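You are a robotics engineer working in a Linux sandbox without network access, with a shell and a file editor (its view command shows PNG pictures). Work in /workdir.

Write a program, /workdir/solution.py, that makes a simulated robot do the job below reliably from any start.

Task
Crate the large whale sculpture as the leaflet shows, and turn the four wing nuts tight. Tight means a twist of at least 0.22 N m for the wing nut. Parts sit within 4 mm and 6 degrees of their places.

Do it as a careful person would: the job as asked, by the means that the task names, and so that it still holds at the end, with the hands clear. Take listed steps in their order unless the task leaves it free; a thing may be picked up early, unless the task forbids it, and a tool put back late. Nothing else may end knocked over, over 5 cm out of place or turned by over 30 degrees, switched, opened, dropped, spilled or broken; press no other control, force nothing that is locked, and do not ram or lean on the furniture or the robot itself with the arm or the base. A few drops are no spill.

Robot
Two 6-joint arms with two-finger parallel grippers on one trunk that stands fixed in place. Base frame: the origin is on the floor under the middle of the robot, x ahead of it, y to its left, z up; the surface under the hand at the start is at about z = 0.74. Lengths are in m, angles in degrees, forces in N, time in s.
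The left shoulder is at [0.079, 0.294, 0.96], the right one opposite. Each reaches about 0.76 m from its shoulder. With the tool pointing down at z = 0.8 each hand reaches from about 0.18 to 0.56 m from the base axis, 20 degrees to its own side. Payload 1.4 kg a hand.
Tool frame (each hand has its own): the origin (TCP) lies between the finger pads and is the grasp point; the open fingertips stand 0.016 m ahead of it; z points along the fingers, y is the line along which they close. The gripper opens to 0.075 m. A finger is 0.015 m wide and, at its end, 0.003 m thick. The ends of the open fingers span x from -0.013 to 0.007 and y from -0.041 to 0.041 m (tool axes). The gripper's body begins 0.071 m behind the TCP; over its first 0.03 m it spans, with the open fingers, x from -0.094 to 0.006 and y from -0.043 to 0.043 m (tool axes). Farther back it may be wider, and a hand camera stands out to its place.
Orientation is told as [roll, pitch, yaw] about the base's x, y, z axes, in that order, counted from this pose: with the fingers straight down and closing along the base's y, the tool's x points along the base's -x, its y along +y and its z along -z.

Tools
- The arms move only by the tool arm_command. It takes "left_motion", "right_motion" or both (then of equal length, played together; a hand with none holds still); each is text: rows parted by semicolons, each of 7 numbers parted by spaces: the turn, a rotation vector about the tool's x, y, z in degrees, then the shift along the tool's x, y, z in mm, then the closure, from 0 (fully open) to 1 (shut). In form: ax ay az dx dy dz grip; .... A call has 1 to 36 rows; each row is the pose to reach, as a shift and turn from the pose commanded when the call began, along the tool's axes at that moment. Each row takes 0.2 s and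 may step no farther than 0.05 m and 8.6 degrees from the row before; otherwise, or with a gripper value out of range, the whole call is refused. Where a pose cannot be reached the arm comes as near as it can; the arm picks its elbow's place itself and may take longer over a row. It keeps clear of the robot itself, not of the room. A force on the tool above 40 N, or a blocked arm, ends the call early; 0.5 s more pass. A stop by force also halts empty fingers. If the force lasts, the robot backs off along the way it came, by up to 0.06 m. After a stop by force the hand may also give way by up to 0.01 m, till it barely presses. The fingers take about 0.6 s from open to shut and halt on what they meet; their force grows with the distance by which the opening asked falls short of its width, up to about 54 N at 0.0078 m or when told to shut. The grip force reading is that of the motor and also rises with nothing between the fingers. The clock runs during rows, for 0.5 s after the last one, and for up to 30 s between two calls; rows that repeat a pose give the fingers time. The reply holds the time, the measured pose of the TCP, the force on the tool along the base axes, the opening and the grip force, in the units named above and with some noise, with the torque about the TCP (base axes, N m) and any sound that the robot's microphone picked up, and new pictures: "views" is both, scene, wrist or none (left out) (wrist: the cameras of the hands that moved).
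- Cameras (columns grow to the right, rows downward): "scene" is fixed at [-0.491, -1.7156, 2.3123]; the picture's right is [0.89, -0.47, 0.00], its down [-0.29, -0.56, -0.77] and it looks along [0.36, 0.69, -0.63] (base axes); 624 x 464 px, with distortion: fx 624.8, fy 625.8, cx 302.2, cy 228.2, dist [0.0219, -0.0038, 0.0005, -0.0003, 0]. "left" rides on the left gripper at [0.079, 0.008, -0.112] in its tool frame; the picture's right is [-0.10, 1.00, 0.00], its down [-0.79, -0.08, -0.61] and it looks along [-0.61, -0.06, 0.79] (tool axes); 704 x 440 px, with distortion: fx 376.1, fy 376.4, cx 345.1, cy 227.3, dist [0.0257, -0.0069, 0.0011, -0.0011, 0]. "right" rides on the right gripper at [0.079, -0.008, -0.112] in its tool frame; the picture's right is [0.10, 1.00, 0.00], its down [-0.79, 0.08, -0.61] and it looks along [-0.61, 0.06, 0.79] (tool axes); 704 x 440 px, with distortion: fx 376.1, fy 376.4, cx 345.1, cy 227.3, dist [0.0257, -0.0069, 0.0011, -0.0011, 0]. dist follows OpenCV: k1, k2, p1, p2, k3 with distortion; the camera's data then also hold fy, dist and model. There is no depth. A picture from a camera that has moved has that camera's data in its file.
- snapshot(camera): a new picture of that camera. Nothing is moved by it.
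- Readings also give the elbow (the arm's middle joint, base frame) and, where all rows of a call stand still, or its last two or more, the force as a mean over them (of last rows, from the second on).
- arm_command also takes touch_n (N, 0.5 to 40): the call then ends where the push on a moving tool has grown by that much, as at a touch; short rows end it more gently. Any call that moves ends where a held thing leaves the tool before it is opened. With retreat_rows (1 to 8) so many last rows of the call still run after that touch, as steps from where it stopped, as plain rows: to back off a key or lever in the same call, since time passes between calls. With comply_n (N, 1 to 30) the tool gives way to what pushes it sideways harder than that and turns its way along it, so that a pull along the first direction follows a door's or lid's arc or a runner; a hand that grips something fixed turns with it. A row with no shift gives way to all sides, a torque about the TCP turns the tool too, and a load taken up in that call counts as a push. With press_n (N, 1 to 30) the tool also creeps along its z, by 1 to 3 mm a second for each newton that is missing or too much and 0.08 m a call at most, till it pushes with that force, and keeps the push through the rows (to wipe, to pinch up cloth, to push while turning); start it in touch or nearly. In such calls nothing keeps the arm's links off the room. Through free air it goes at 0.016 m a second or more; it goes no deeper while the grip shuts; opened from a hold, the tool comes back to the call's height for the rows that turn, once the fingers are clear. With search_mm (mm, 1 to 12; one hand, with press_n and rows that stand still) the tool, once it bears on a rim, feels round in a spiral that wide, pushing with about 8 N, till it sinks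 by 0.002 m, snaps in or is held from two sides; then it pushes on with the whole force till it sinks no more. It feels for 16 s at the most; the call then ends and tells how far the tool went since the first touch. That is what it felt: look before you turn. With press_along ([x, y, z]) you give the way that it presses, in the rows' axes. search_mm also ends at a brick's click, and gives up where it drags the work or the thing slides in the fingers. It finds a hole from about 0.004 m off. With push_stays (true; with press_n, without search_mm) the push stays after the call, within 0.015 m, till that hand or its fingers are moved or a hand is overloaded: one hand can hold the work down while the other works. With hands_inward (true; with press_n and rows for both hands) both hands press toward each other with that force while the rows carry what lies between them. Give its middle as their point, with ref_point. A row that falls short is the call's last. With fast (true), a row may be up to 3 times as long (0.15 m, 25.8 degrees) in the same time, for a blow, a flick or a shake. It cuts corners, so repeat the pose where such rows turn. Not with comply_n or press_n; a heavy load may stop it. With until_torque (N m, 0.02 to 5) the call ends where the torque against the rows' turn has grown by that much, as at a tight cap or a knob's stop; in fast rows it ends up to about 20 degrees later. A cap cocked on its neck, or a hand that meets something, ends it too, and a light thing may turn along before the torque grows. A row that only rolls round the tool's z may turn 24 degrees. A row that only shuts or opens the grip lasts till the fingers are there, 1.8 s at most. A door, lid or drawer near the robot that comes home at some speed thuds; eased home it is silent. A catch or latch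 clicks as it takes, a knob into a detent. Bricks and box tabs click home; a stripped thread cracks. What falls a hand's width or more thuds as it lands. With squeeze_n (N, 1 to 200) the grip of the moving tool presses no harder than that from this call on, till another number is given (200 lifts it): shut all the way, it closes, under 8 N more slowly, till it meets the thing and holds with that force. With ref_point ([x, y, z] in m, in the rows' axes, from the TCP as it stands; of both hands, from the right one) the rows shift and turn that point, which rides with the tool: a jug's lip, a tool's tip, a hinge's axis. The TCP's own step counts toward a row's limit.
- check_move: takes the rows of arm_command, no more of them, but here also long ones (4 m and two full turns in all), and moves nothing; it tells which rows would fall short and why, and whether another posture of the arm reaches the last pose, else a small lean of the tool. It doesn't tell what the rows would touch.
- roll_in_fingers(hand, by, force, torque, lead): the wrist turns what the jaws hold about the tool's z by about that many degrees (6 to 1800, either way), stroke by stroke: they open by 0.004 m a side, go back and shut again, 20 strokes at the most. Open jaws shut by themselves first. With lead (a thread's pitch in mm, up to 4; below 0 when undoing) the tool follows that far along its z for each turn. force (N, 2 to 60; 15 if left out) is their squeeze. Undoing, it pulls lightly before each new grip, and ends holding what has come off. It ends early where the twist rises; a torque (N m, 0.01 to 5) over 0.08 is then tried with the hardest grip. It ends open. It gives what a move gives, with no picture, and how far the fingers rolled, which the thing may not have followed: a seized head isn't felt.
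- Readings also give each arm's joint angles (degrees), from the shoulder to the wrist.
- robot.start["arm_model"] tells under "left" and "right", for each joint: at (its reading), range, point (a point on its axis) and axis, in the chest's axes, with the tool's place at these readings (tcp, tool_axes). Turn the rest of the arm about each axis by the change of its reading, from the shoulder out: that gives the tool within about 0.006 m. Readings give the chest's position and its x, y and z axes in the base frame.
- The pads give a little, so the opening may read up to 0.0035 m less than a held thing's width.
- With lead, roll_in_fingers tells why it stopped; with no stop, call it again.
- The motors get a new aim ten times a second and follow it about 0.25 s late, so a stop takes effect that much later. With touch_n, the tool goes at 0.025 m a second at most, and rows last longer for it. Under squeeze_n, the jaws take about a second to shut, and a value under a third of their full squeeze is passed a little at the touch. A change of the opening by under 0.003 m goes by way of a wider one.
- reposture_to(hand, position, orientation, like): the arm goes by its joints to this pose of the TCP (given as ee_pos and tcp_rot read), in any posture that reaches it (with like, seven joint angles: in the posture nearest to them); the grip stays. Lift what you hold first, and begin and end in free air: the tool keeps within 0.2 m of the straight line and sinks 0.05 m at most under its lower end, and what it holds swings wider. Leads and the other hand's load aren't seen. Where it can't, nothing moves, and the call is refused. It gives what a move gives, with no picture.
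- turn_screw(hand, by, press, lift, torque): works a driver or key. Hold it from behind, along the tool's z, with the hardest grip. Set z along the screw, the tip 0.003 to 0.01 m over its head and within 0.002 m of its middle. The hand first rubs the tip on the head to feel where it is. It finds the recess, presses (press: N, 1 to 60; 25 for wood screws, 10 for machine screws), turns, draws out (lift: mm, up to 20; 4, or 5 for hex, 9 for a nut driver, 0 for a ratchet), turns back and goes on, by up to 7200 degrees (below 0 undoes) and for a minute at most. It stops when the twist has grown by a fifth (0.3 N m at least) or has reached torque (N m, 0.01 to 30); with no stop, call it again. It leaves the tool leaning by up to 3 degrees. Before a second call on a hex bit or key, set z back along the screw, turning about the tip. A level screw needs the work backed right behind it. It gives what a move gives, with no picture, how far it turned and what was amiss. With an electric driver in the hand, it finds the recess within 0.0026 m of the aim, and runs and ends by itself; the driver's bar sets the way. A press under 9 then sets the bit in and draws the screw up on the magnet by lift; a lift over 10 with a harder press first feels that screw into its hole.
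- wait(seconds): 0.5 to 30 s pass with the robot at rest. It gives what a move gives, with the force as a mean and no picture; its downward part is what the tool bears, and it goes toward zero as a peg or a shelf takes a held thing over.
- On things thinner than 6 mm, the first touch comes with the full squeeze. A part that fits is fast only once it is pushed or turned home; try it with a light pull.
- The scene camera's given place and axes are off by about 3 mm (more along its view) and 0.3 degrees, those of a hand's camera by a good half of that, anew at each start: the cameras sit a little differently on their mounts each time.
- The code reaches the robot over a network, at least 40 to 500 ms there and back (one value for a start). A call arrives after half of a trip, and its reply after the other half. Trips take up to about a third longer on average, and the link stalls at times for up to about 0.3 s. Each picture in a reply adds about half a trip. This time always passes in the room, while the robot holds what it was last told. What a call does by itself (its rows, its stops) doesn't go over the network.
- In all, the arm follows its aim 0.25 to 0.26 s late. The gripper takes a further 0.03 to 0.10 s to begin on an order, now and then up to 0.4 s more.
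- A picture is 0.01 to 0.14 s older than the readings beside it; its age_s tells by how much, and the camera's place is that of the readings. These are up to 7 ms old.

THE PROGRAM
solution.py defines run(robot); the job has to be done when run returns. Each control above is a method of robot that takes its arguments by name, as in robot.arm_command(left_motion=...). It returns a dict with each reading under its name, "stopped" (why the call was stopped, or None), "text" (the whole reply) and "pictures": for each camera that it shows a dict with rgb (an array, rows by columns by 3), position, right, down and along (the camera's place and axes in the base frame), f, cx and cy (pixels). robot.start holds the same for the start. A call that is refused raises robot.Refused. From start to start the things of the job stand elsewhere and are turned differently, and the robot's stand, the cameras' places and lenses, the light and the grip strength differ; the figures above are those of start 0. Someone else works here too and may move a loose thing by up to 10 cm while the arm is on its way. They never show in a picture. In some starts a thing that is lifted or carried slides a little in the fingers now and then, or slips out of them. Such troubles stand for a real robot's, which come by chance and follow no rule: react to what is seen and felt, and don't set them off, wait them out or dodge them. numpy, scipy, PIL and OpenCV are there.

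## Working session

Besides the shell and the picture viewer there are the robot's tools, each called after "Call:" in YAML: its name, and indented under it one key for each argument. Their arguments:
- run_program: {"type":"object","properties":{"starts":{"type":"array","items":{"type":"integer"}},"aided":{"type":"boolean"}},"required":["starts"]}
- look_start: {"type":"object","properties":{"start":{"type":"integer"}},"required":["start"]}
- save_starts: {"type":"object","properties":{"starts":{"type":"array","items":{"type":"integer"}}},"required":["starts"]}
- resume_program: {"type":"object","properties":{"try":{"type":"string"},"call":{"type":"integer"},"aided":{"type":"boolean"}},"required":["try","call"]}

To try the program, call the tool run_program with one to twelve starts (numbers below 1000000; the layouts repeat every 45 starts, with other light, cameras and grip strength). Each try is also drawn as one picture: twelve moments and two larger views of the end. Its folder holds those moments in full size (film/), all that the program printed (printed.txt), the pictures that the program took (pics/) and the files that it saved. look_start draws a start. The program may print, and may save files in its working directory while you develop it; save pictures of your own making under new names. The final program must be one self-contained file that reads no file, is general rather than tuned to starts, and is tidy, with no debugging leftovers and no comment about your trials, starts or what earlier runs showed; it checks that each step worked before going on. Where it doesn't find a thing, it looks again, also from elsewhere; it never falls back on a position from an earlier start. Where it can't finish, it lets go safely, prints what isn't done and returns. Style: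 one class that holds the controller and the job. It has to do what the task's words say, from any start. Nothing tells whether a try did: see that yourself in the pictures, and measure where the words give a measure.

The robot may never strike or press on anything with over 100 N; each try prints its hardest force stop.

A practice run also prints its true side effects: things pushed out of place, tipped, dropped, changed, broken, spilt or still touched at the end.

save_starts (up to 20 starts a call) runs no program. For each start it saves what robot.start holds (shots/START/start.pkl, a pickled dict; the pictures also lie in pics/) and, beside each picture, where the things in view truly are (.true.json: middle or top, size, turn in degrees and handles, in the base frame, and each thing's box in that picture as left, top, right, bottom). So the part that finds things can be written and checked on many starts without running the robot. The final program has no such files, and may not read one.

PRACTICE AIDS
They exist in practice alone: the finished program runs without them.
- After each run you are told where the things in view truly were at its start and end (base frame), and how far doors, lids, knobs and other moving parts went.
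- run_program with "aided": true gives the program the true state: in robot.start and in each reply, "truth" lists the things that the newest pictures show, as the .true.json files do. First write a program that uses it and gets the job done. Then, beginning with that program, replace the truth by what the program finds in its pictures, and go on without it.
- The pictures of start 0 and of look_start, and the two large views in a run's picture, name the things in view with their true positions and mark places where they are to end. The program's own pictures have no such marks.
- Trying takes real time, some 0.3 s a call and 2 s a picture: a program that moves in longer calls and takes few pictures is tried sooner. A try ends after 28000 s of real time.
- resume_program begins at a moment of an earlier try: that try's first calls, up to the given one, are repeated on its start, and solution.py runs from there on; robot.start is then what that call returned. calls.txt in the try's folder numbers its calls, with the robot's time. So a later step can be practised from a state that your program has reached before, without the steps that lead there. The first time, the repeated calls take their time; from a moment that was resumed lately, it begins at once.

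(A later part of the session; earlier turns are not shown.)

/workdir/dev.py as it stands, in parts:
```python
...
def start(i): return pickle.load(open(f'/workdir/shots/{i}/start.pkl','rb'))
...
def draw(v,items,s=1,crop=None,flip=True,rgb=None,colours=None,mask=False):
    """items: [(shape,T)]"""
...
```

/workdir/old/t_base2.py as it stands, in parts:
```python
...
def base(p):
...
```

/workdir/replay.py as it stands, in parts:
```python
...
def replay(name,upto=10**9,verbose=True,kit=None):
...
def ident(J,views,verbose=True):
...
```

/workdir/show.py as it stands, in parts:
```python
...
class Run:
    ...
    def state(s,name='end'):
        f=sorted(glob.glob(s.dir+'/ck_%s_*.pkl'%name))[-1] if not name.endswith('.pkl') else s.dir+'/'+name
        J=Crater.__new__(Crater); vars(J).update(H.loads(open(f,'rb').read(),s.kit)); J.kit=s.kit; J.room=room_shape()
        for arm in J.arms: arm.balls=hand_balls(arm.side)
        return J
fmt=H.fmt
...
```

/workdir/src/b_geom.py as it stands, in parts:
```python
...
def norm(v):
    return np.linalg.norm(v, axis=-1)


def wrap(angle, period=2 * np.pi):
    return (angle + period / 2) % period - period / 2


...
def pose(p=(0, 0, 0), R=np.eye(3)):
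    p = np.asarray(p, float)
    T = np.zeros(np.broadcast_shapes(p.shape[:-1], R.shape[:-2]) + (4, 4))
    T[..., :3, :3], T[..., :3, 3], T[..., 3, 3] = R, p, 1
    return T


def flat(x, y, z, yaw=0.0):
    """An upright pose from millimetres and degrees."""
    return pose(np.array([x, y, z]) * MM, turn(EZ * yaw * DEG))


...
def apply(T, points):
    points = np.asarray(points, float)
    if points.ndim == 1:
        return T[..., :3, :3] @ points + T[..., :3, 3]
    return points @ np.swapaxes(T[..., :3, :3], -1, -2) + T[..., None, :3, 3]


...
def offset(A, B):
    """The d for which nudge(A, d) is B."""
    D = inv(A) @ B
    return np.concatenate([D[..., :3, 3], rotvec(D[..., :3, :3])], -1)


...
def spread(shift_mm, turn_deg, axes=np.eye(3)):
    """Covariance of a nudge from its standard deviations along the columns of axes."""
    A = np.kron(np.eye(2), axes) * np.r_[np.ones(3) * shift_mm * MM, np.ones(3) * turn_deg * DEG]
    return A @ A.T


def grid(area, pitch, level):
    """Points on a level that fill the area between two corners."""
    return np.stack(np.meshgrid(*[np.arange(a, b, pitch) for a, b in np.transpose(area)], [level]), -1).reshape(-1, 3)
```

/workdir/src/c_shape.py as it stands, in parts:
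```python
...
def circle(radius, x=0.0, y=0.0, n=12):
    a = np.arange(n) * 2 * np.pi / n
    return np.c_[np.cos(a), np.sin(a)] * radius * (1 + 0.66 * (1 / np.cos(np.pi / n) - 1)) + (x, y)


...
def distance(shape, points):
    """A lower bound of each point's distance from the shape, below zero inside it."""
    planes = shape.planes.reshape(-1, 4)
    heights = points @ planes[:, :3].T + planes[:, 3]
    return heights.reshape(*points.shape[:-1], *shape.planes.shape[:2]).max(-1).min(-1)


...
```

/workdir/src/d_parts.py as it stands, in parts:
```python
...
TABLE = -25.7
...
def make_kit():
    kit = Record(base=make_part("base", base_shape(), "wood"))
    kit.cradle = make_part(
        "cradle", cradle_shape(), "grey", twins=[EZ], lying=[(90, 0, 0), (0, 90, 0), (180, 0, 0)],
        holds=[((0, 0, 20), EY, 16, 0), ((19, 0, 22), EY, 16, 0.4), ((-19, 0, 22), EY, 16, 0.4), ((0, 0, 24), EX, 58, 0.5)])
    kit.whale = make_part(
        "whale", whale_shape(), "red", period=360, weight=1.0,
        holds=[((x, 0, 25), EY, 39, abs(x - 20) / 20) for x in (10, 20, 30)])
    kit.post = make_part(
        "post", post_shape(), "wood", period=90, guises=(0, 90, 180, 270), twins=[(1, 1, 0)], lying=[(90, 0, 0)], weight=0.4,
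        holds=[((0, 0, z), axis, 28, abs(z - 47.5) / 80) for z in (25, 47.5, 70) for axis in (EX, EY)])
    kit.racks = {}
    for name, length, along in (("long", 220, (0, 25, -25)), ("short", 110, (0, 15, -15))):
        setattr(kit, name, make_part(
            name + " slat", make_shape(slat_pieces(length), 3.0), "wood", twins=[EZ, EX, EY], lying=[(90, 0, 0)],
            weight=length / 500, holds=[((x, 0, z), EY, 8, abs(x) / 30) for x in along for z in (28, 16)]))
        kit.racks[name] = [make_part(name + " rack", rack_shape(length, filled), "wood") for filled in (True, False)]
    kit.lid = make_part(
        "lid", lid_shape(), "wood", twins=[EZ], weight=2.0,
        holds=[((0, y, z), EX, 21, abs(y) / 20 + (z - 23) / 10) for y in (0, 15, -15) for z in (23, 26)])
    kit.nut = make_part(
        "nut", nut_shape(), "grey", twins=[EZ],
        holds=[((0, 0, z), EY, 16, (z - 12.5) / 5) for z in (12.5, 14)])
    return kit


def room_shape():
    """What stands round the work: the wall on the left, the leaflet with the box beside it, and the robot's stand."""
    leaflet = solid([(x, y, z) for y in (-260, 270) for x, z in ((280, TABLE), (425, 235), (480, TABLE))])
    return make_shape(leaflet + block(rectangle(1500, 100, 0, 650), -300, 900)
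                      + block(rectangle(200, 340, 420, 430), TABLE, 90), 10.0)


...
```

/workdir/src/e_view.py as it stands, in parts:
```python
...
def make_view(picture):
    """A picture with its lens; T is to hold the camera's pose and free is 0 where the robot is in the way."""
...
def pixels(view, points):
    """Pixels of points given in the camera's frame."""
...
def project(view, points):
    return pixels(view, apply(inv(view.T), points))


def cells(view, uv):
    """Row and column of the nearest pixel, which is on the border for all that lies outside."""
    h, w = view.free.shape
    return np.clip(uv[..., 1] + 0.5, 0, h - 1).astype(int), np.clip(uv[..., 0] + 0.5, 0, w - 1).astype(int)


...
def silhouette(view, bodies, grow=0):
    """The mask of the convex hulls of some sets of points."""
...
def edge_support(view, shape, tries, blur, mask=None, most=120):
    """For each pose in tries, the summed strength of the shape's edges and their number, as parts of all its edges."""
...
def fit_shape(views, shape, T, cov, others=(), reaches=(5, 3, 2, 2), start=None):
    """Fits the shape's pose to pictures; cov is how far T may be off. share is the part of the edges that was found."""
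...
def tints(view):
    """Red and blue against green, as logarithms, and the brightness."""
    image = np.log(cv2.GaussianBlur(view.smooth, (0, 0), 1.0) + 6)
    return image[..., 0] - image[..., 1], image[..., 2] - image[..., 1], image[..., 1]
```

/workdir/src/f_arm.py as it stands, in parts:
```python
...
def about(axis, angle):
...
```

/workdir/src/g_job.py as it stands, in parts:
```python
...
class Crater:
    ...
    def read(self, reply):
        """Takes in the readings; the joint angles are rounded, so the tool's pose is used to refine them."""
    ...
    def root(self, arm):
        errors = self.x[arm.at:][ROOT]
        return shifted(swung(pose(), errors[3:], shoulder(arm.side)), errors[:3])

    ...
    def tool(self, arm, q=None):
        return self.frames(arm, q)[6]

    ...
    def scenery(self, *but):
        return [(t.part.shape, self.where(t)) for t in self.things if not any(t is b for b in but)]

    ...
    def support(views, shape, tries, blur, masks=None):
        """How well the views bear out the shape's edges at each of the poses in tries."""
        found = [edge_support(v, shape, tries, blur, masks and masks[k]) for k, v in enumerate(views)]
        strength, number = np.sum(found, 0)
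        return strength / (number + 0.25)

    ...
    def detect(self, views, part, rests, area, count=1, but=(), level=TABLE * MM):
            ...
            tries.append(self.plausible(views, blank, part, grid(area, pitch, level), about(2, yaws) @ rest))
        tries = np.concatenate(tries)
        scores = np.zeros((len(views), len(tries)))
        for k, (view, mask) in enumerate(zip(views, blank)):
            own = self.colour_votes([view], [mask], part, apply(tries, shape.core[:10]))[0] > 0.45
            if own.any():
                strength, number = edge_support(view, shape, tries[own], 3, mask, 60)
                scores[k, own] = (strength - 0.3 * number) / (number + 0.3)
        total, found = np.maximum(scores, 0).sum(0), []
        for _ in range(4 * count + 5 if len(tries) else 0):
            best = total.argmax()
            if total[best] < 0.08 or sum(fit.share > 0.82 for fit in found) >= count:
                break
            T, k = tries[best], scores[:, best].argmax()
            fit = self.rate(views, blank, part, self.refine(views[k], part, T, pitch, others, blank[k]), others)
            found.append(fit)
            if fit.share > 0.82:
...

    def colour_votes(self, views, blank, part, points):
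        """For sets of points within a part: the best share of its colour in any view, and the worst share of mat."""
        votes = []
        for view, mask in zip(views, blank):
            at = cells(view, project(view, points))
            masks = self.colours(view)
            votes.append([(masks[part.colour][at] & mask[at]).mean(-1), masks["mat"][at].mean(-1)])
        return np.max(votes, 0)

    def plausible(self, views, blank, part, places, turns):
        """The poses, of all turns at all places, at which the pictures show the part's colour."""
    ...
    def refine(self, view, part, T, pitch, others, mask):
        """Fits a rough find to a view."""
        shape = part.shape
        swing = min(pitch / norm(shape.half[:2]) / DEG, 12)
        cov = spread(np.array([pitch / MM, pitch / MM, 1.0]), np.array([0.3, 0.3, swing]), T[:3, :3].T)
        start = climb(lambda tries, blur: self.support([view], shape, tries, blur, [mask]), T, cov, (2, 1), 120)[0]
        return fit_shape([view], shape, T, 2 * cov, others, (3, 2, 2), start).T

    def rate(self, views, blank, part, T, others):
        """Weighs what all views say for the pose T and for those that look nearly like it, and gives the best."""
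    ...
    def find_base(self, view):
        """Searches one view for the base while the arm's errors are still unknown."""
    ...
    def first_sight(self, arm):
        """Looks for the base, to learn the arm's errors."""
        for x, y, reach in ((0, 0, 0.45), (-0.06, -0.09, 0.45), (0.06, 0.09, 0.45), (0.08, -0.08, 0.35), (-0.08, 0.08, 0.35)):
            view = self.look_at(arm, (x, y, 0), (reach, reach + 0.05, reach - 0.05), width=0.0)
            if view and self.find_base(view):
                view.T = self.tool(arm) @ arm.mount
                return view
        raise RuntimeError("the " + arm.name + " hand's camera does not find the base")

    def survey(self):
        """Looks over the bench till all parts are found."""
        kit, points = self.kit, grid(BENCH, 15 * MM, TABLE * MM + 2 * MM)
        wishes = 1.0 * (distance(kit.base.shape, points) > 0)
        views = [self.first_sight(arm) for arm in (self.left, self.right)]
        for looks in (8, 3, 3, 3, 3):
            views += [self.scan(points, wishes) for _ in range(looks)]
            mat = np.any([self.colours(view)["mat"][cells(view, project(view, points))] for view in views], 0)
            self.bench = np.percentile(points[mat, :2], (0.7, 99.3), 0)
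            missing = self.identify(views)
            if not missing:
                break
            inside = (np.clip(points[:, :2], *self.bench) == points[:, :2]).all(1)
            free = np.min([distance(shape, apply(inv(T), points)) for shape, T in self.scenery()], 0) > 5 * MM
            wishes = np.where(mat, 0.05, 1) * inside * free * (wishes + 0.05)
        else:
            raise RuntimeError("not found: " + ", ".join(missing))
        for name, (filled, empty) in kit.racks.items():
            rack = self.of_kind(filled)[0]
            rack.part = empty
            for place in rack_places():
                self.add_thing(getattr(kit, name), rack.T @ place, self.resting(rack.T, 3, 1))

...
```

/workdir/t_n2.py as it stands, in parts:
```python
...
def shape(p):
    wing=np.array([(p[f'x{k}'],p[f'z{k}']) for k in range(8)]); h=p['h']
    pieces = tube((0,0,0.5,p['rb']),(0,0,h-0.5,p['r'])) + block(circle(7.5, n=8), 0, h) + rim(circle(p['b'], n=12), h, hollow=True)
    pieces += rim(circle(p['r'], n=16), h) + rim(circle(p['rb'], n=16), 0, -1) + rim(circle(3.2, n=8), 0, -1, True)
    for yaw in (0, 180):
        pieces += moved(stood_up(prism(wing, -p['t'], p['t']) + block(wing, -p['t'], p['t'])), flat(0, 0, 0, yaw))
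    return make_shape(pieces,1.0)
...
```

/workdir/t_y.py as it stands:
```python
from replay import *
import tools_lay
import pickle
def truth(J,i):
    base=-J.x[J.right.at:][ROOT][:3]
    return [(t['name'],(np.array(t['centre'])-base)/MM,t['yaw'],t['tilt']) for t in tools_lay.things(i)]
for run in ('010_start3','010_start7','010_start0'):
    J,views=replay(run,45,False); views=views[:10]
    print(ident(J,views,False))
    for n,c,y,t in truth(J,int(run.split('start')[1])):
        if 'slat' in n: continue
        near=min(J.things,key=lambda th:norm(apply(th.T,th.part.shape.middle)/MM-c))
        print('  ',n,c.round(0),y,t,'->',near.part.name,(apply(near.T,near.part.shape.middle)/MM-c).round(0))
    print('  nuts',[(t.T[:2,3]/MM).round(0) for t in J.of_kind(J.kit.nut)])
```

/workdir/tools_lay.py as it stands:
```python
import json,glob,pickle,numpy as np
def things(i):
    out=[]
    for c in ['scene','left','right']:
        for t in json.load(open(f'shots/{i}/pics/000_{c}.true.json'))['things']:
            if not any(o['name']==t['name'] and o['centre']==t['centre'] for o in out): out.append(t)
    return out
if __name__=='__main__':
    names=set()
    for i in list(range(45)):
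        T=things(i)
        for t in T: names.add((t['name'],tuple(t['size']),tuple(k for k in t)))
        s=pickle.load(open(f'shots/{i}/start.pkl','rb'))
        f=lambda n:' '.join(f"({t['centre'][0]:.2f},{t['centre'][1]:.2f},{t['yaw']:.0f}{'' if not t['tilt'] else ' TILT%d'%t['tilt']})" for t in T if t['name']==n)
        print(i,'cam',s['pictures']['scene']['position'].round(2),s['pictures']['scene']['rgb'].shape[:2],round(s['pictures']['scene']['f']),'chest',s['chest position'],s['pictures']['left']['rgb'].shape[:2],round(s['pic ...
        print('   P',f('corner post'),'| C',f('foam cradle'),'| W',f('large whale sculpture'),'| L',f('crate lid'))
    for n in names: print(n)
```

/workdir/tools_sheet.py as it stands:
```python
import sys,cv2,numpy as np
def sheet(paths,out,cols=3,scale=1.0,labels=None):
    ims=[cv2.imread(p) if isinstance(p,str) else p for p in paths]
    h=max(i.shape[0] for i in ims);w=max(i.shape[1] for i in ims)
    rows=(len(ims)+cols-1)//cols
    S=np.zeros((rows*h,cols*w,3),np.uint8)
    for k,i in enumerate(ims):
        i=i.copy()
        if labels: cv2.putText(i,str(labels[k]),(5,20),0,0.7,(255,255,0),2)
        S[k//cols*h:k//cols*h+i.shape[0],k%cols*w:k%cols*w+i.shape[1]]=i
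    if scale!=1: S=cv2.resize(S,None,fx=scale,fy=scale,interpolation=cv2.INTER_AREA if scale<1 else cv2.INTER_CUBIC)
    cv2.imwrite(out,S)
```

View /workdir/tmp/a.png

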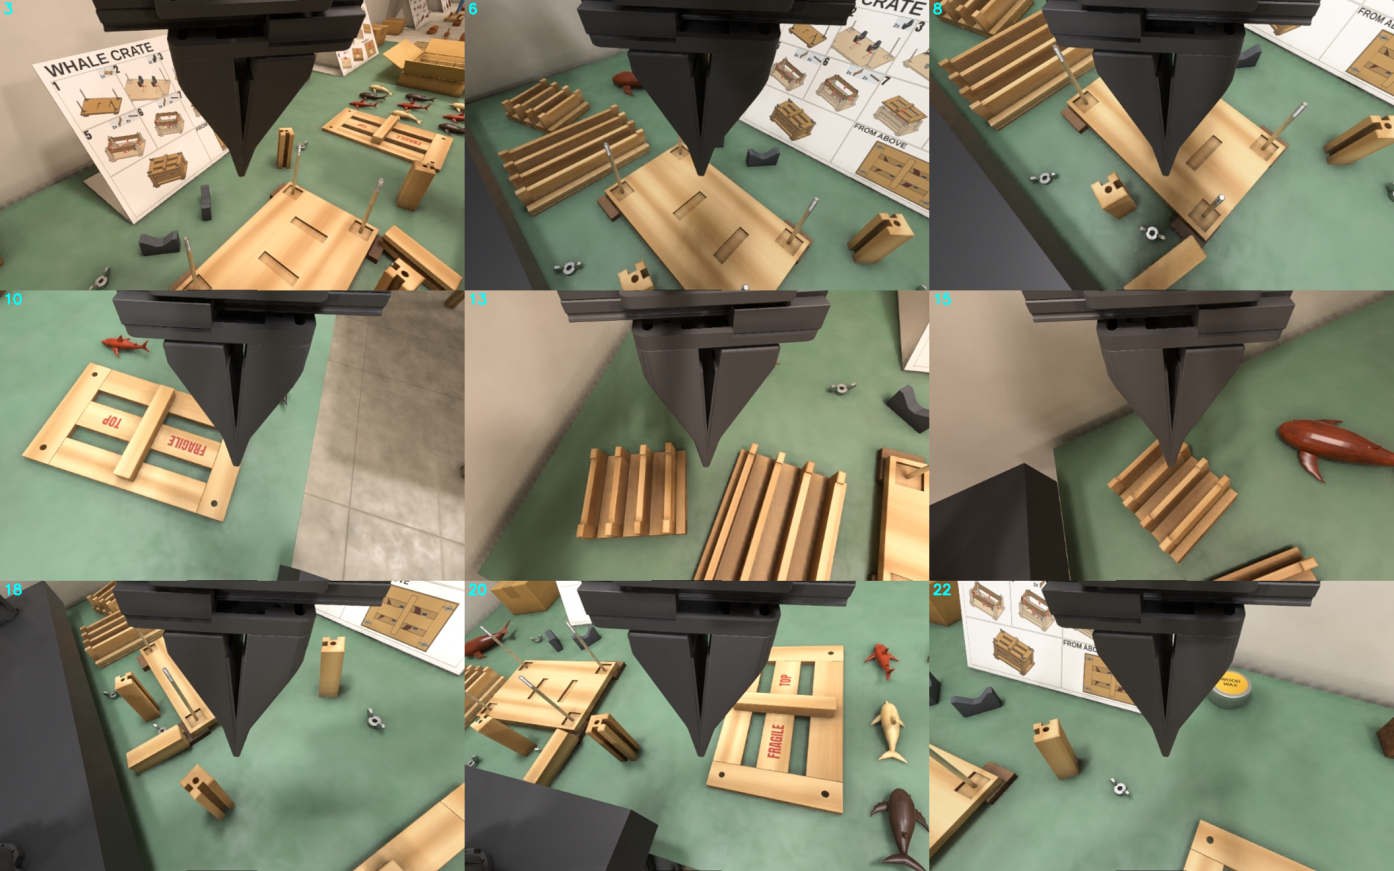

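```bash
cd /workdir && cat > t_z.py <<'E'
from replay import *
def dbg(run,partname,xy,yaw=None):
    J,views=replay(run,45,False); views=views[:10]; ident(J,views,False)
    part=getattr(J.kit,partname); shape=part.shape; others=J.scenery()
    bodies=[apply(P,c) for s,P in others for c in s.corners]
    blank=[v.free&1-silhouette(v,bodies,1) for v in views]
    best=None
    for y in (range(0,180,10) if yaw is None else [yaw]):
        f=J.rate(views,blank,part,flat(*xy,TABLE,y),others)
        if best is None or f.merit>best.merit: best=f
    print(run,fmt(best.T),best.share,best.merit)
    T=best.T
    for k,(v,m) in enumerate(zip(views,blank)):
        cv=J.colour_votes([v],[m],part,apply(T,shape.core[:16])[None])[:,0]
        s,n=edge_support(v,shape,T[None],3,m,60)
        f=fit_shape([v],shape,T,spread(2.2,.7),others,(3,2))
        print(k,'col',cv.round(2),'sup',s.round(2),n.round(2),'score',((s-.3*n)/(n+.3)).round(2),'fit %.2f %.0f'%(f.share,f.seen))
    pitch=float(np.clip(norm(shape.half)/12,3.5*MM,7*MM))
    tries=J.plausible(views,blank,part,grid(J.bench,pitch,TABLE*MM),about(2,np.arange(0,part.period,np.clip(1.5*pitch/norm(np.vstack(shape.corners)[:,:2]).max(),3*DEG,15*DEG))))
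    d=offset(T,tries); print('tries',len(tries),'near',(norm(d[:,:3])<pitch).sum())
    scores=np.zeros((len(views),len(tries)))
    for k,(view,mask) in enumerate(zip(views,blank)):
        own=J.colour_votes([view],[mask],part,apply(tries,shape.core[:10]))[0]>0.45
        if own.any():
            s,n=edge_support(view,shape,tries[own],3,mask,60); scores[k,own]=(s-.3*n)/(n+.3)
    tot=np.maximum(scores,0).sum(0)
    for i in np.argsort(-tot)[:8]: print('   ',fmt(tries[i]),tot[i].round(2),scores[:,i].round(2))
    for i in np.flatnonzero(norm(d[:,:3])<pitch):
        if abs(wrap(d[i,5],part.period))<15*DEG: print(' near',fmt(tries[i]),tot[i].round(2),scores[:,i].round(2))
    ims=[]
    for v in views:
        u=project(v,apply(T,shape.middle))
        if 30<u[0]<670 and 30<u[1]<410: ims.append(cv2.resize(draw(v,[(shape,T)],2,(u[0]-50,u[1]-50,u[0]+50,u[1]+50)),(200,200)))
    return ims
ims=dbg('010_start3','post',(15,-191),-130)+dbg('010_start7','nut',(-96,-192))+dbg('010_start0','nut',(-123,-85))
sheet(ims,'tmp/a.png',7)
E
python t_z.py
```

```text
010_start3 (16.0 -191.1 -26.0|0.1 0.0 -129.6) 0.9620485987996354 216.20609583102726
0 col [1. 0.] sup [0.32] [0.62] score [0.14] fit 0.44 85
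1 col [0.44 0.  ] sup [0.4] [0.62] score [0.24] fit 0.92 82
2 col [0.06 0.  ] sup [0.11] [0.15] score [0.15] fit 0.99 23
3 col [0. 0.] sup [0.] [0.] score [0.] fit 0.00 0
4 col [0. 0.] sup [0.] [0.] score [0.] fit 0.00 0
5 col [1. 0.] sup [0.66] [0.85] score [0.35] fit 0.96 187
6 col [0.5 0. ] sup [0.36] [0.59] score [0.2] fit 0.99 73
7 col [0. 0.] sup [0.] [0.] score [0.] fit 0.00 0
8 col [0. 0.] sup [0.] [0.] score [0.] fit 0.00 0
9 col [1. 0.] sup [0.69] [1.] score [0.3] fit 0.99 145
tries 1471 near 18
    (261.0 -149.5 -25.7|0.0 0.0 0.0) 0.53 [0.15 0.21 0.   0.   0.   0.   0.18 0.   0.   0.  ]
    (261.0 -145.3 -25.7|0.0 0.0 0.0) 0.53 [0.14 0.26 0.   0.   0.   0.   0.13 0.   0.   0.  ]
    (256.8 -145.3 -25.7|0.0 0.0 0.0) 0.48 [0.14 0.24 0.   0.   0.   0.   0.1  0.   0.   0.  ]
    (23.0 -196.3 -25.7|0.0 0.0 45.0) 0.48 [0.18 0.06 0.   0.   0.   0.16 0.05 0.   0.   0.03]
    (261.0 -149.5 -25.7|0.0 0.0 15.0) 0.47 [0.12 0.17 0.   0.   0.   0.   0.17 0.   0.   0.  ]
    (18.8 -187.8 -25.7|0.0 0.0 75.0) 0.46 [ 0.16  0.1   0.    0.    0.    0.2  -0.01  0.    0.   -0.07]
    (18.8 -183.5 -25.7|0.0 0.0 45.0) 0.46 [0.17 0.08 0.   0.   0.   0.2  0.   0.   0.   0.01]
    (256.8 -149.5 -25.7|0.0 0.0 0.0) 0.45 [0.12 0.18 0.   0.   0.   0.   0.15 0.   0.   0.  ]
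 near (14.5 -192.0 -25.7|0.0 0.0 45.0) 0.35 [0.07 0.   0.   0.   0.   0.22 0.   0.   0.   0.06]
 near (18.8 -192.0 -25.7|0.0 0.0 45.0) 0.45 [0.13 0.   0.   0.   0.   0.2  0.08 0.   0.   0.03]
 near (14.5 -187.8 -25.7|0.0 0.0 45.0) 0.29 [0.09 0.   0.   0.   0.   0.16 0.   0.   0.   0.04]
 near (14.5 -192.0 -25.7|0.0 0.0 60.0) 0.38 [0.09 0.   0.   0.   0.   0.17 0.09 0.   0.   0.03]
 near (18.8 -192.0 -25.7|0.0 0.0 60.0) 0.38 [0.15 0.   0.   0.   0.   0.17 0.05 0.   0.   0.01]
 near (14.5 -187.8 -25.7|0.0 0.0 60.0) 0.32 [0.11 0.   0.   0.   0.   0.18 0.   0.   0.   0.03]
010_start7 (-95.6 -191.8 -26.0|0.0 -0.0 119.9) 0.8338925616394163 48.010112897306506
0 col [1. 0.] sup [0.75] [1.] score [0.35] fit 0.81 35
1 col [0. 0.] sup [0.] [0.] score [0.] fit 0.00 0
2 col [0.94 0.  ] sup [0.49] [0.62] score [0.33] fit 0.93 29
3 col [0.56 0.12] sup [0.73] [1.] score [0.33] fit 0.80 32
4 col [0. 0.] sup [0.] [0.] score [0.] fit 0.00 0
5 col [0.81 0.06] sup [0.76] [1.] score [0.35] fit 0.86 55
6 col [0. 0.] sup [0.] [0.] score [0.] fit 0.00 0
7 col [0.56 0.06] sup [0.65] [0.85] score [0.34] fit 0.89 27
8 col [0. 0.] sup [0.] [0.] score [0.] fit 0.00 0
9 col [0.44 0.  ] sup [0.72] [1.] score [0.32] fit 0.78 24
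tries 180 near 24
    (-96.0 -190.5 -25.7|0.0 0.0 120.0) 1.97 [0.34 0.   0.3  0.33 0.   0.33 0.   0.34 0.   0.33]
    (-92.5 -190.5 -25.7|0.0 0.0 120.0) 1.76 [0.28 0.   0.28 0.29 0.   0.29 0.   0.31 0.   0.32]
    (-92.5 -190.5 -25.7|0.0 0.0 105.0) 1.71 [0.31 0.   0.2  0.3  0.   0.26 0.   0.3  0.   0.34]
    (-96.0 -190.5 -25.7|0.0 0.0 105.0) 1.59 [0.34 0.   0.27 0.   0.   0.29 0.   0.34 0.   0.34]
    (-92.5 -194.0 -25.7|0.0 0.0 120.0) 1.34 [0.29 0.   0.24 0.29 0.   0.21 0.   0.   0.   0.31]
    (-92.5 -190.5 -25.7|0.0 0.0 135.0) 1.31 [0.26 0.   0.27 0.23 0.   0.24 0.   0.31 0.   0.  ]
    (-96.0 -194.0 -25.7|0.0 0.0 120.0) 1.25 [0.33 0.   0.31 0.31 0.   0.   0.   0.   0.   0.31]
    (-96.0 -194.0 -25.7|0.0 0.0 105.0) 1.21 [0.3  0.   0.29 0.3  0.   0.   0.   0.   0.   0.33]
 near (-96.0 -194.0 -25.7|0.0 0.0 105.0) 1.21 [0.3  0.   0.29 0.3  0.   0.   0.   0.   0.   0.33]
 near (-96.0 -190.5 -25.7|0.0 0.0 105.0) 1.59 [0.34 0.   0.27 0.   0.   0.29 0.   0.34 0.   0.34]
 near (-92.5 -190.5 -25.7|0.0 0.0 105.0) 1.71 [0.31 0.   0.2  0.3  0.   0.26 0.   0.3  0.   0.34]
 near (-96.0 -194.0 -25.7|0.0 0.0 120.0) 1.25 [0.33 0.   0.31 0.31 0.   0.   0.   0.   0.   0.31]
 near (-96.0 -190.5 -25.7|0.0 0.0 120.0) 1.97 [0.34 0.   0.3  0.33 0.   0.33 0.   0.34 0.   0.33]
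 near (-92.5 -190.5 -25.7|0.0 0.0 120.0) 1.76 [0.28 0.   0.28 0.29 0.   0.29 0.   0.31 0.   0.32]
010_start0 (-122.8 -85.5 -26.5|-0.0 0.0 110.3) 0.6994625932650467 11.925881825184964
0 col [0. 0.] sup [0.03] [0.04] score [0.06] fit 0.74 3
1 col [0. 0.] sup [0.] [0.] score [0.] fit 0.00 0
2 col [1. 0.] sup [0.73] [1.] score [0.33] fit 0.96 40
3 col [0. 0.] sup [0.] [0.] score [0.] fit 0.00 0
4 col [0. 0.] sup [0.] [0.] score [0.] fit 0.00 0
5 col [0. 0.] sup [0.] [0.] score [0.] fit 0.00 0
6 col [0.44 0.  ] sup [0.5] [1.] score [0.15] fit 0.66 36
7 col [0.06 0.  ] sup [0.24] [0.98] score [-0.04] fit 0.43 37
8 col [0. 0.] sup [0.] [0.] score [0.] fit 0.00 0
9 col [0. 0.] sup [0.] [0.] score [0.] fit 0.00 0
tries 9627 near 24
    (247.0 114.0 -25.7|0.0 0.0 60.0) 0.48 [0.09 0.   0.   0.   0.1  0.   0.   0.16 0.08 0.05]
    (247.0 114.0 -25.7|0.0 0.0 45.0) 0.48 [0.09 0.   0.   0.   0.1  0.   0.   0.16 0.1  0.03]
    (250.5 114.0 -25.7|0.0 0.0 60.0) 0.47 [0.1  0.   0.   0.   0.11 0.   0.   0.12 0.05 0.09]
    (-124.0 -82.0 -25.7|0.0 0.0 120.0) 0.46 [0.   0.   0.24 0.   0.   0.   0.22 0.   0.   0.  ]
    (-124.0 -82.0 -25.7|0.0 0.0 105.0) 0.45 [0.   0.   0.26 0.   0.   0.   0.19 0.   0.   0.  ]
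    (250.5 114.0 -25.7|0.0 0.0 45.0) 0.45 [0.1  0.   0.   0.   0.11 0.   0.   0.13 0.07 0.04]
    (247.0 110.5 -25.7|0.0 0.0 45.0) 0.42 [ 0.1   0.    0.    0.    0.1   0.    0.    0.14  0.08 -0.02]
    (247.0 110.5 -25.7|0.0 0.0 60.0) 0.42 [0.1  0.   0.   0.   0.11 0.   0.   0.14 0.06 0.  ]
 near (-124.0 -85.5 -25.7|0.0 0.0 105.0) 0.33 [0.   0.   0.33 0.   0.   0.   0.   0.   0.   0.  ]
 near (-120.5 -85.5 -25.7|0.0 0.0 105.0) 0.29 [0.   0.   0.29 0.   0.   0.   0.   0.   0.   0.  ]
 near (-124.0 -85.5 -25.7|0.0 0.0 120.0) 0.33 [0.   0.   0.33 0.   0.   0.   0.   0.   0.   0.  ]
 near (-120.5 -85.5 -25.7|0.0 0.0 120.0) 0.29 [0.   0.   0.29 0.   0.   0.   0.   0.   0.   0.  ]
```

View /workdir/tmp/a.png

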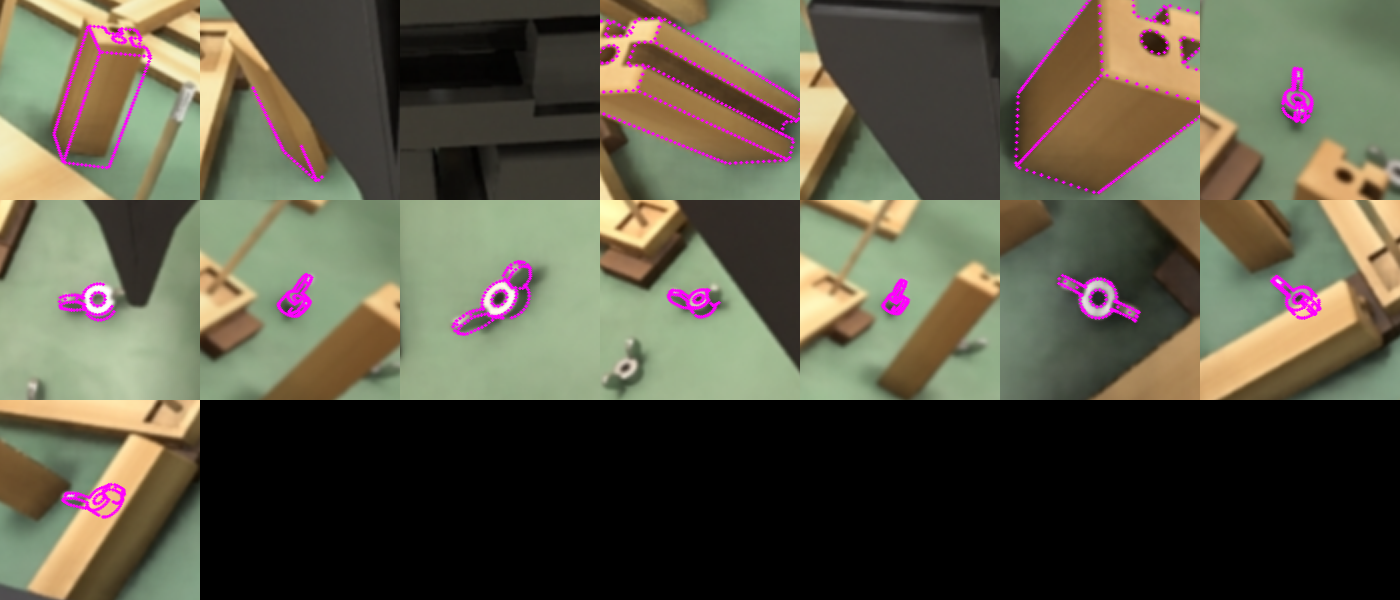

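```bash
cd /workdir && python - <<'E'
s=open('src/g_job.py').read()
old=s[s.index("        total, found = np.maximum(scores, 0).sum(0), []"):s.index("    def colour_votes")]
new='''        total, found = (np.maximum(scores, 0) ** 2).sum(0), []
        for _ in range(4 * count + 6 if len(tries) else 0):
            best = total.argmax()
            if total[best] < 0.01 or sum(fit.share > 0.85 for fit in found) >= count:
                break
            T, k = tries[best], scores[:, best].argmax()
            total[norm(offset(T, tries) / np.repeat([2.5 * pitch, 0.5], 3)) < 1] = 0
            fit = self.rate(views, blank, part, self.refine(views[k], part, T, pitch, others, blank[k]), others)
            rivals = [f for f in found if distance(shape, apply(inv(f.T) @ fit.T, shape.core)).min() < 1 * MM]
            if fit.share > 0.78 and fit.merit > max([8] + [f.merit for f in rivals]):
                found = [f for f in found if not any(f is rival for rival in rivals)] + [fit]
                if fit.share > 0.85:
                    total[distance(shape, apply(inv(fit.T) @ tries, shape.core[:8])).min(1) < 4 * MM] = 0
        return sorted(found, key=lambda f: -f.merit)[:count]

'''
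s=s.replace(old,new)
s=s.replace('''        views = [self.first_sight(arm) for arm in (self.left, self.right)]
        for looks in (8, 3, 3, 3, 3):''','''        views = []
        for arm in self.arms:
            self.first_sight(arm)
        for looks in (9, 3, 3, 3, 3):''')
s=s.replace('''            if view and self.find_base(view):
                view.T = self.tool(arm) @ arm.mount
                return view
''','''            if view and self.find_base(view):
                return
''')
open('src/g_job.py','w').write(s)
s=open('src/d_parts.py').read()
s=s.replace('"wood", period=90, guises','"wood", period=360, guises')
s=s.replace("((280, TABLE), (425, 235), (480, TABLE))","((252, TABLE), (397, 235), (480, TABLE))")
open('src/d_parts.py','w').write(s)
E
sed -i 's/views=views\[:10\]/views=views[2:11]/; s/ident(J,views,False)/ident(J,views,True)/; s/^    for n,c,y,t in truth/    continue\n    for n,c,y,t in truth/' t_y.py; time python t_y.py | grep -v "^      "
cat > t_s.py <<'E'
from show import *
ims=[]
def box(v,T,lo,hi,im):
    C=np.array([(x,y,z) for x in(lo[0],hi[0]) for y in(lo[1],hi[1]) for z in(lo[2],hi[2])])
    for a in C:
        for b in C:
            if (a!=b).sum()==1:
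                P=apply(inv(v.T)@T,a+np.outer(np.linspace(0,1,60),b-a)); P=P[P[:,2]>0.03]
                for u in pixels(v,P): cv2.circle(im,(int(u[0]),int(u[1])),1,(0,0,255),-1)
lo,hi=np.array(eval(sys.argv[1])),np.array(eval(sys.argv[2]))
g=lambda rgb:np.ascontiguousarray(((rgb/255.)**0.5*255).astype(np.uint8)[...,::-1])
R=Run('010_start0'); J=R.state()
for n in (15,18,20,8):
    v=R.view(n); im=g(v.rgb); box(v,J.root(getattr(J,v.sh['arm'])),lo,hi,im); ims.append(im[::-1,::-1].copy())
for i in (0,7):
    p=start(i)['pictures']['scene']; v=make_view(p); v.T=pose(p['position'],np.c_[p['right'],p['down'],p['along']]); im=g(p['rgb']); box(v,pose(),lo,hi,im); ims.append(im)
sheet(ims,'tmp/a.png',3,0.66)
E
python t_s.py "(-0.1,-0.38,0.8)" "(0.13,0.38,0.89)"
```

```text
long rack 3.6s 
short rack 2.3s 
lid 1.7s 
whale 0.5s 
post 1.6s 
cradle 1.1s 
nut 1.1s 
[]
long rack 3.7s 
short rack 3.0s 
lid 1.4s 
whale 0.4s 
post 2.0s 
cradle 0.5s 
nut 2.6s 
[]
long rack 3.2s 
short rack 1.2s 
lid 1.5s 
whale 1.1s 
post 3.0s 
post 1.9s
cradle 1.0s 
nut 2.8s 
['post', 'nut']
real	0m54.190s
user	0m52.672s
sys	0m1.035s
```

View /workdir/tmp/a.png

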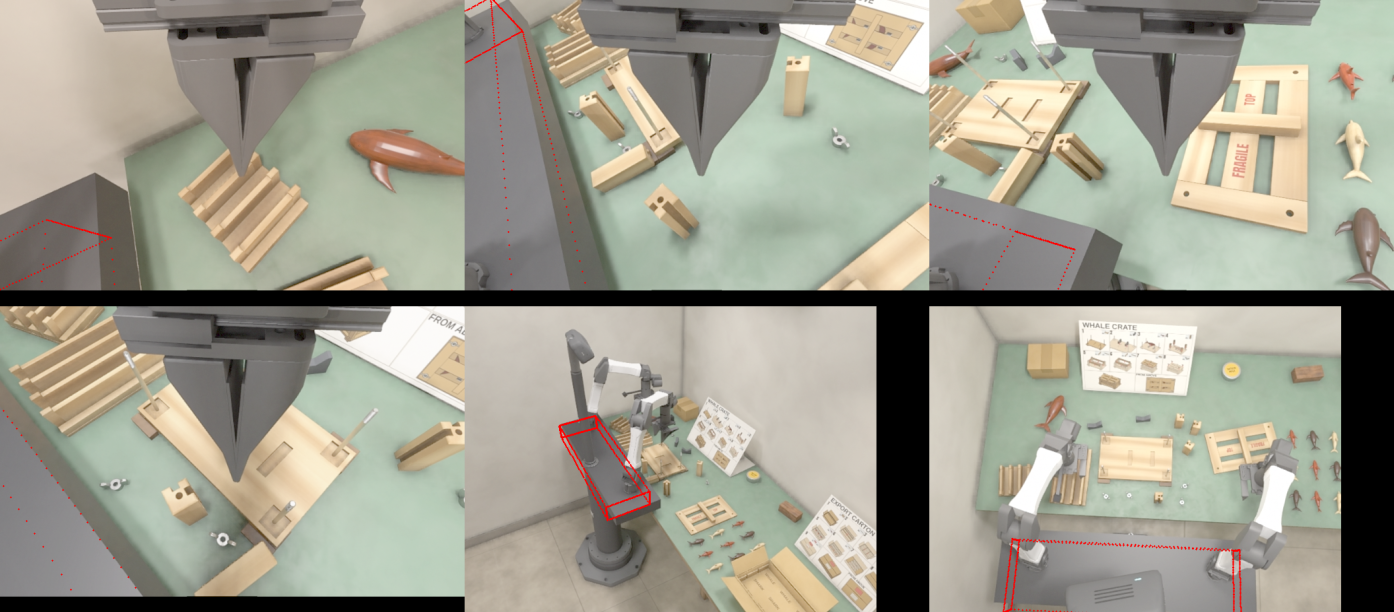

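```bash
cd /workdir && python t_s.py "(-0.13,-0.42,0.823)" "(0.16,0.42,0.893)"
```

```text
(no output)
```

View /workdir/tmp/a.png

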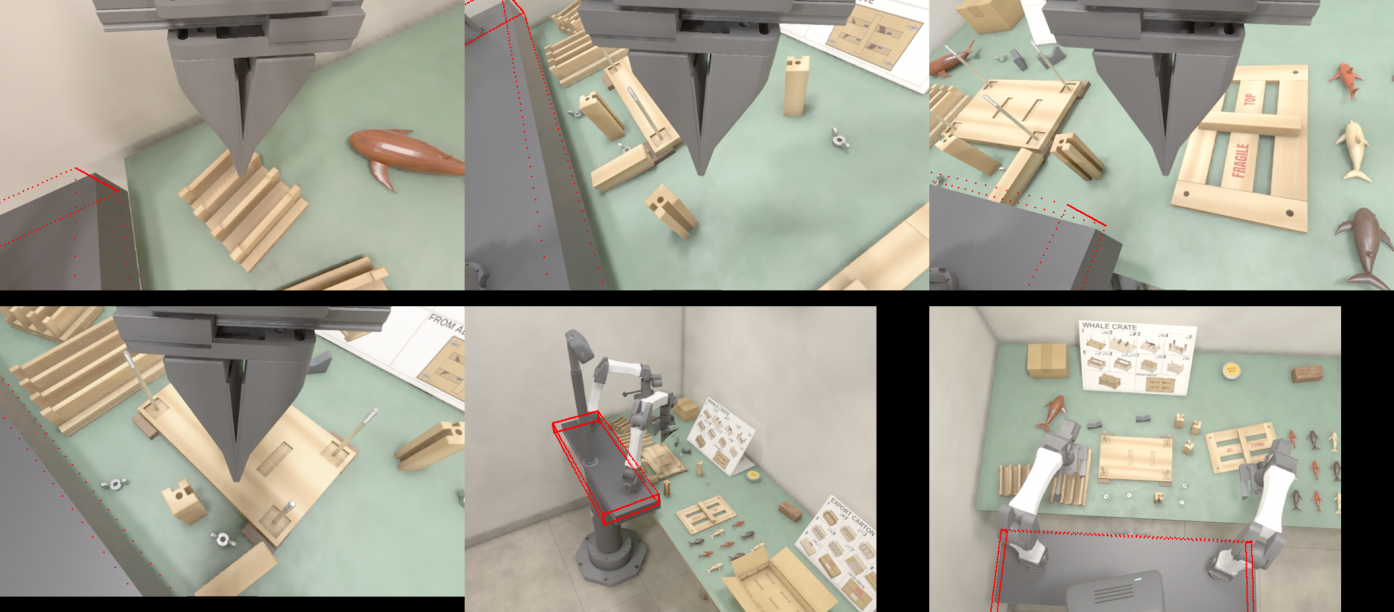

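```bash
cd /workdir && ls -la old old/* tmp | head -70
```

```text
-rw-r--r-- 1 agent agent 2418 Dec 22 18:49 old/ba.py
-rw-r--r-- 1 agent agent  817 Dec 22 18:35 old/camlib.py
-rw-r--r-- 1 agent agent 2745 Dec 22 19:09 old/dev0.py
-rw-r--r-- 1 agent agent 1019 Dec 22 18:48 old/t_base0.py
-rw-r--r-- 1 agent agent  328 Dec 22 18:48 old/t_base1.py
-rw-r--r-- 1 agent agent 1335 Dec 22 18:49 old/t_base2.py
-rw-r--r-- 1 agent agent  725 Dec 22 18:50 old/t_cal.py
-rw-r--r-- 1 agent agent  837 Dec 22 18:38 old/t_kin.py
-rw-r--r-- 1 agent agent  926 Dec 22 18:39 old/t_mount.py
-rw-r--r-- 1 agent agent 1497 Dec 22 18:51 old/t_parts0.py
-rw-r--r-- 1 agent agent 3837 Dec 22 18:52 old/t_parts1.py
-rw-r--r-- 1 agent agent 1141 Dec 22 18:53 old/t_parts2.py
-rw-r--r-- 1 agent agent  486 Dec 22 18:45 old/t_show.py
-rw-r--r-- 1 agent agent  770 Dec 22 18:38 old/t_top.py

old:
total 68
drwxr-xr-x  3 agent agent 4096 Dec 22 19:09 .
drwxr-xr-x 10 agent agent 4096 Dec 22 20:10 ..
-rw-r--r--  1 agent agent 2418 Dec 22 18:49 ba.py
-rw-r--r--  1 agent agent  817 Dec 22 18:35 camlib.py
-rw-r--r--  1 agent agent 2745 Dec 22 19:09 dev0.py
drwxr-xr-x  2 agent agent 4096 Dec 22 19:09 src0
-rw-r--r--  1 agent agent 1019 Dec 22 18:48 t_base0.py
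-rw-r--r--  1 agent agent  328 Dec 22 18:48 t_base1.py
-rw-r--r--  1 agent agent 1335 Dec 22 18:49 t_base2.py
-rw-r--r--  1 agent agent  725 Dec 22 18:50 t_cal.py
-rw-r--r--  1 agent agent  837 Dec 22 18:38 t_kin.py
-rw-r--r--  1 agent agent  926 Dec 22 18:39 t_mount.py
-rw-r--r--  1 agent agent 1497 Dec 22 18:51 t_parts0.py
-rw-r--r--  1 agent agent 3837 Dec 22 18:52 t_parts1.py
-rw-r--r--  1 agent agent 1141 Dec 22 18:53 t_parts2.py
-rw-r--r--  1 agent agent  486 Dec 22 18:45 t_show.py
-rw-r--r--  1 agent agent  770 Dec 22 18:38 t_top.py

old/src0:
total 32
drwxr-xr-x 2 agent agent 4096 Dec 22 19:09 .
drwxr-xr-x 3 agent agent 4096 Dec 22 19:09 ..
-rw-r--r-- 1 agent agent  201 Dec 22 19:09 a_head.py
-rw-r--r-- 1 agent agent 1599 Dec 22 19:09 b_geom.py
-rw-r--r-- 1 agent agent 4258 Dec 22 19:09 c_shape.py
-rw-r--r-- 1 agent agent 7880 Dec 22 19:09 d_view.py

tmp:
total 569108
drwxr-xr-x  2 agent agent      4096 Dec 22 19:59 .
drwxr-xr-x 10 agent agent      4096 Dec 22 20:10 ..
-rw-r--r--  1 agent agent  61651045 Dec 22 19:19 J7.pkl
-rw-r--r--  1 agent agent 157242055 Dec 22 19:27 J7b.pkl
-rw-r--r--  1 agent agent    999642 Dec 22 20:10 a.png
-rw-r--r--  1 agent agent    763694 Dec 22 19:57 b.png
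-rw-r--r--  1 agent agent      5306 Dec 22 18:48 base0.pkl
-rw-r--r--  1 agent agent     16100 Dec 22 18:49 base1.pkl
-rw-r--r--  1 agent agent      9842 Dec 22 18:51 cams7.pkl
-rw-r--r--  1 agent agent    333705 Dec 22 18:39 mean_left.png
-rw-r--r--  1 agent agent    321461 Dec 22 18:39 mean_right.png
-rw-r--r--  1 agent agent  44306105 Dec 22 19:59 nut.pkl
-rw-r--r--  1 agent agent     11092 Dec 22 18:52 parts1.pkl
-rw-r--r--  1 agent agent     12156 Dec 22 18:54 parts2.pkl
-rw-r--r--  1 agent agent   3692311 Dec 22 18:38 top0.png
-rw-r--r--  1 agent agent   3596971 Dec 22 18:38 top1.png
-rw-r--r--  1 agent agent   3644714 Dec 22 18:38 top2.png
-rw-r--r--  1 agent agent 306116826 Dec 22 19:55 whale.pkl
```

```bash
cd /workdir && rm tmp/J7*.pkl tmp/whale.pkl tmp/nut.pkl && cat > t_b.py <<'E'
from dev import *
import tools_lay
kit=make_kit(); out={}; ims=[]
for i in range(45):
    best=[]
    p=start(i)['pictures']['scene']; v=make_view(p); v.T=pose(p['position'],np.c_[p['right'],p['down'],p['along']])
    G=grid(np.array([[0.3,-0.22],[0.62,0.12]]),0.003,0.74-TABLE*MM); tries=pose(G)
    red,blue,light=tints(v); wood=((red>0.08)&(blue<-0.12)).astype(float); mat=((red<-0.05)&(light>3.8)).astype(float)
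    at=cells(v,project(v,apply(tries,PLATE_POINTS*1.1)))
    col=wood[at].mean(1)-3*mat[at].mean(1)
    s=Crater.support([v],kit.base.shape,tries,2)+0.15*col
    T=tries[s.argmax()]; out[i]=T[:3,3]
    u=project(v,T[:3,3]); ims.append(cv2.resize(draw(v,[(kit.base.shape,T)],1,(u[0]-75,u[1]-60,u[0]+75,u[1]+60),flip=False),(150,120)))
    print(i,T[:2,3].round(3),end='; ')
pickle.dump(out,open('tmp/bases.pkl','wb')); sheet(ims,'tmp/a.png',9,1,list(range(45)))
E
time python t_b.py
```

```text
0 [ 0.366 -0.043]; 1 [ 0.408 -0.16 ]; 2 [ 0.459 -0.16 ]; 3 [ 0.408 -0.151]; 4 [ 0.504 -0.064]; 5 [ 0.408 -0.115]; 6 [ 0.519 -0.007]; 7 [ 0.462 -0.022]; 8 [ 0.414 -0.004]; 9 [ 0.411 -0.061]; 10 [ 0.465 -0.16 ]; 11 [ 0.459 -0.112]; 12 [ 0.504 -0.169]; 13 [ 0.462 -0.172]; 14 [ 0.411 -0.052]; 15 [ 0.414 -0.157]; 16 [ 0.549 -0.07 ]; 17 [ 0.45  -0.061]; 18 [ 0.51  -0.058]; 19 [ 0.417 -0.154]; 20 [ 0.408 -0.163]; 21 [ 0.408 -0.004]; 22 [ 0.51  -0.106]; 23 [ 0.516 -0.097]; 24 [ 0.456 -0.154]; 25 [ 0.525 -0.154]; 26 [ 0.471 -0.118]; 27 [ 0.516 -0.109]; 28 [ 0.456 -0.106]; 29 [ 0.465 -0.154]; 30 [ 0.504 -0.064]; 31 [ 0.51  -0.157]; 32 [ 0.462 -0.112]; 33 [ 0.351 -0.163]; 34 [ 0.552 -0.013]; 35 [ 0.519 -0.157]; 36 [ 0.45 -0.16]; 37 [ 0.414 -0.109]; 38 [ 0.462 -0.154]; 39 [ 0.405 -0.106]; 40 [ 0.45  -0.166]; 41 [ 0.36  -0.067]; 42 [ 0.408 -0.073]; 43 [ 0.513 -0.061]; 44 [ 0.513 -0.064]; 
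real	0m15.253s
user	0m14.830s
sys	0m0.343s
```

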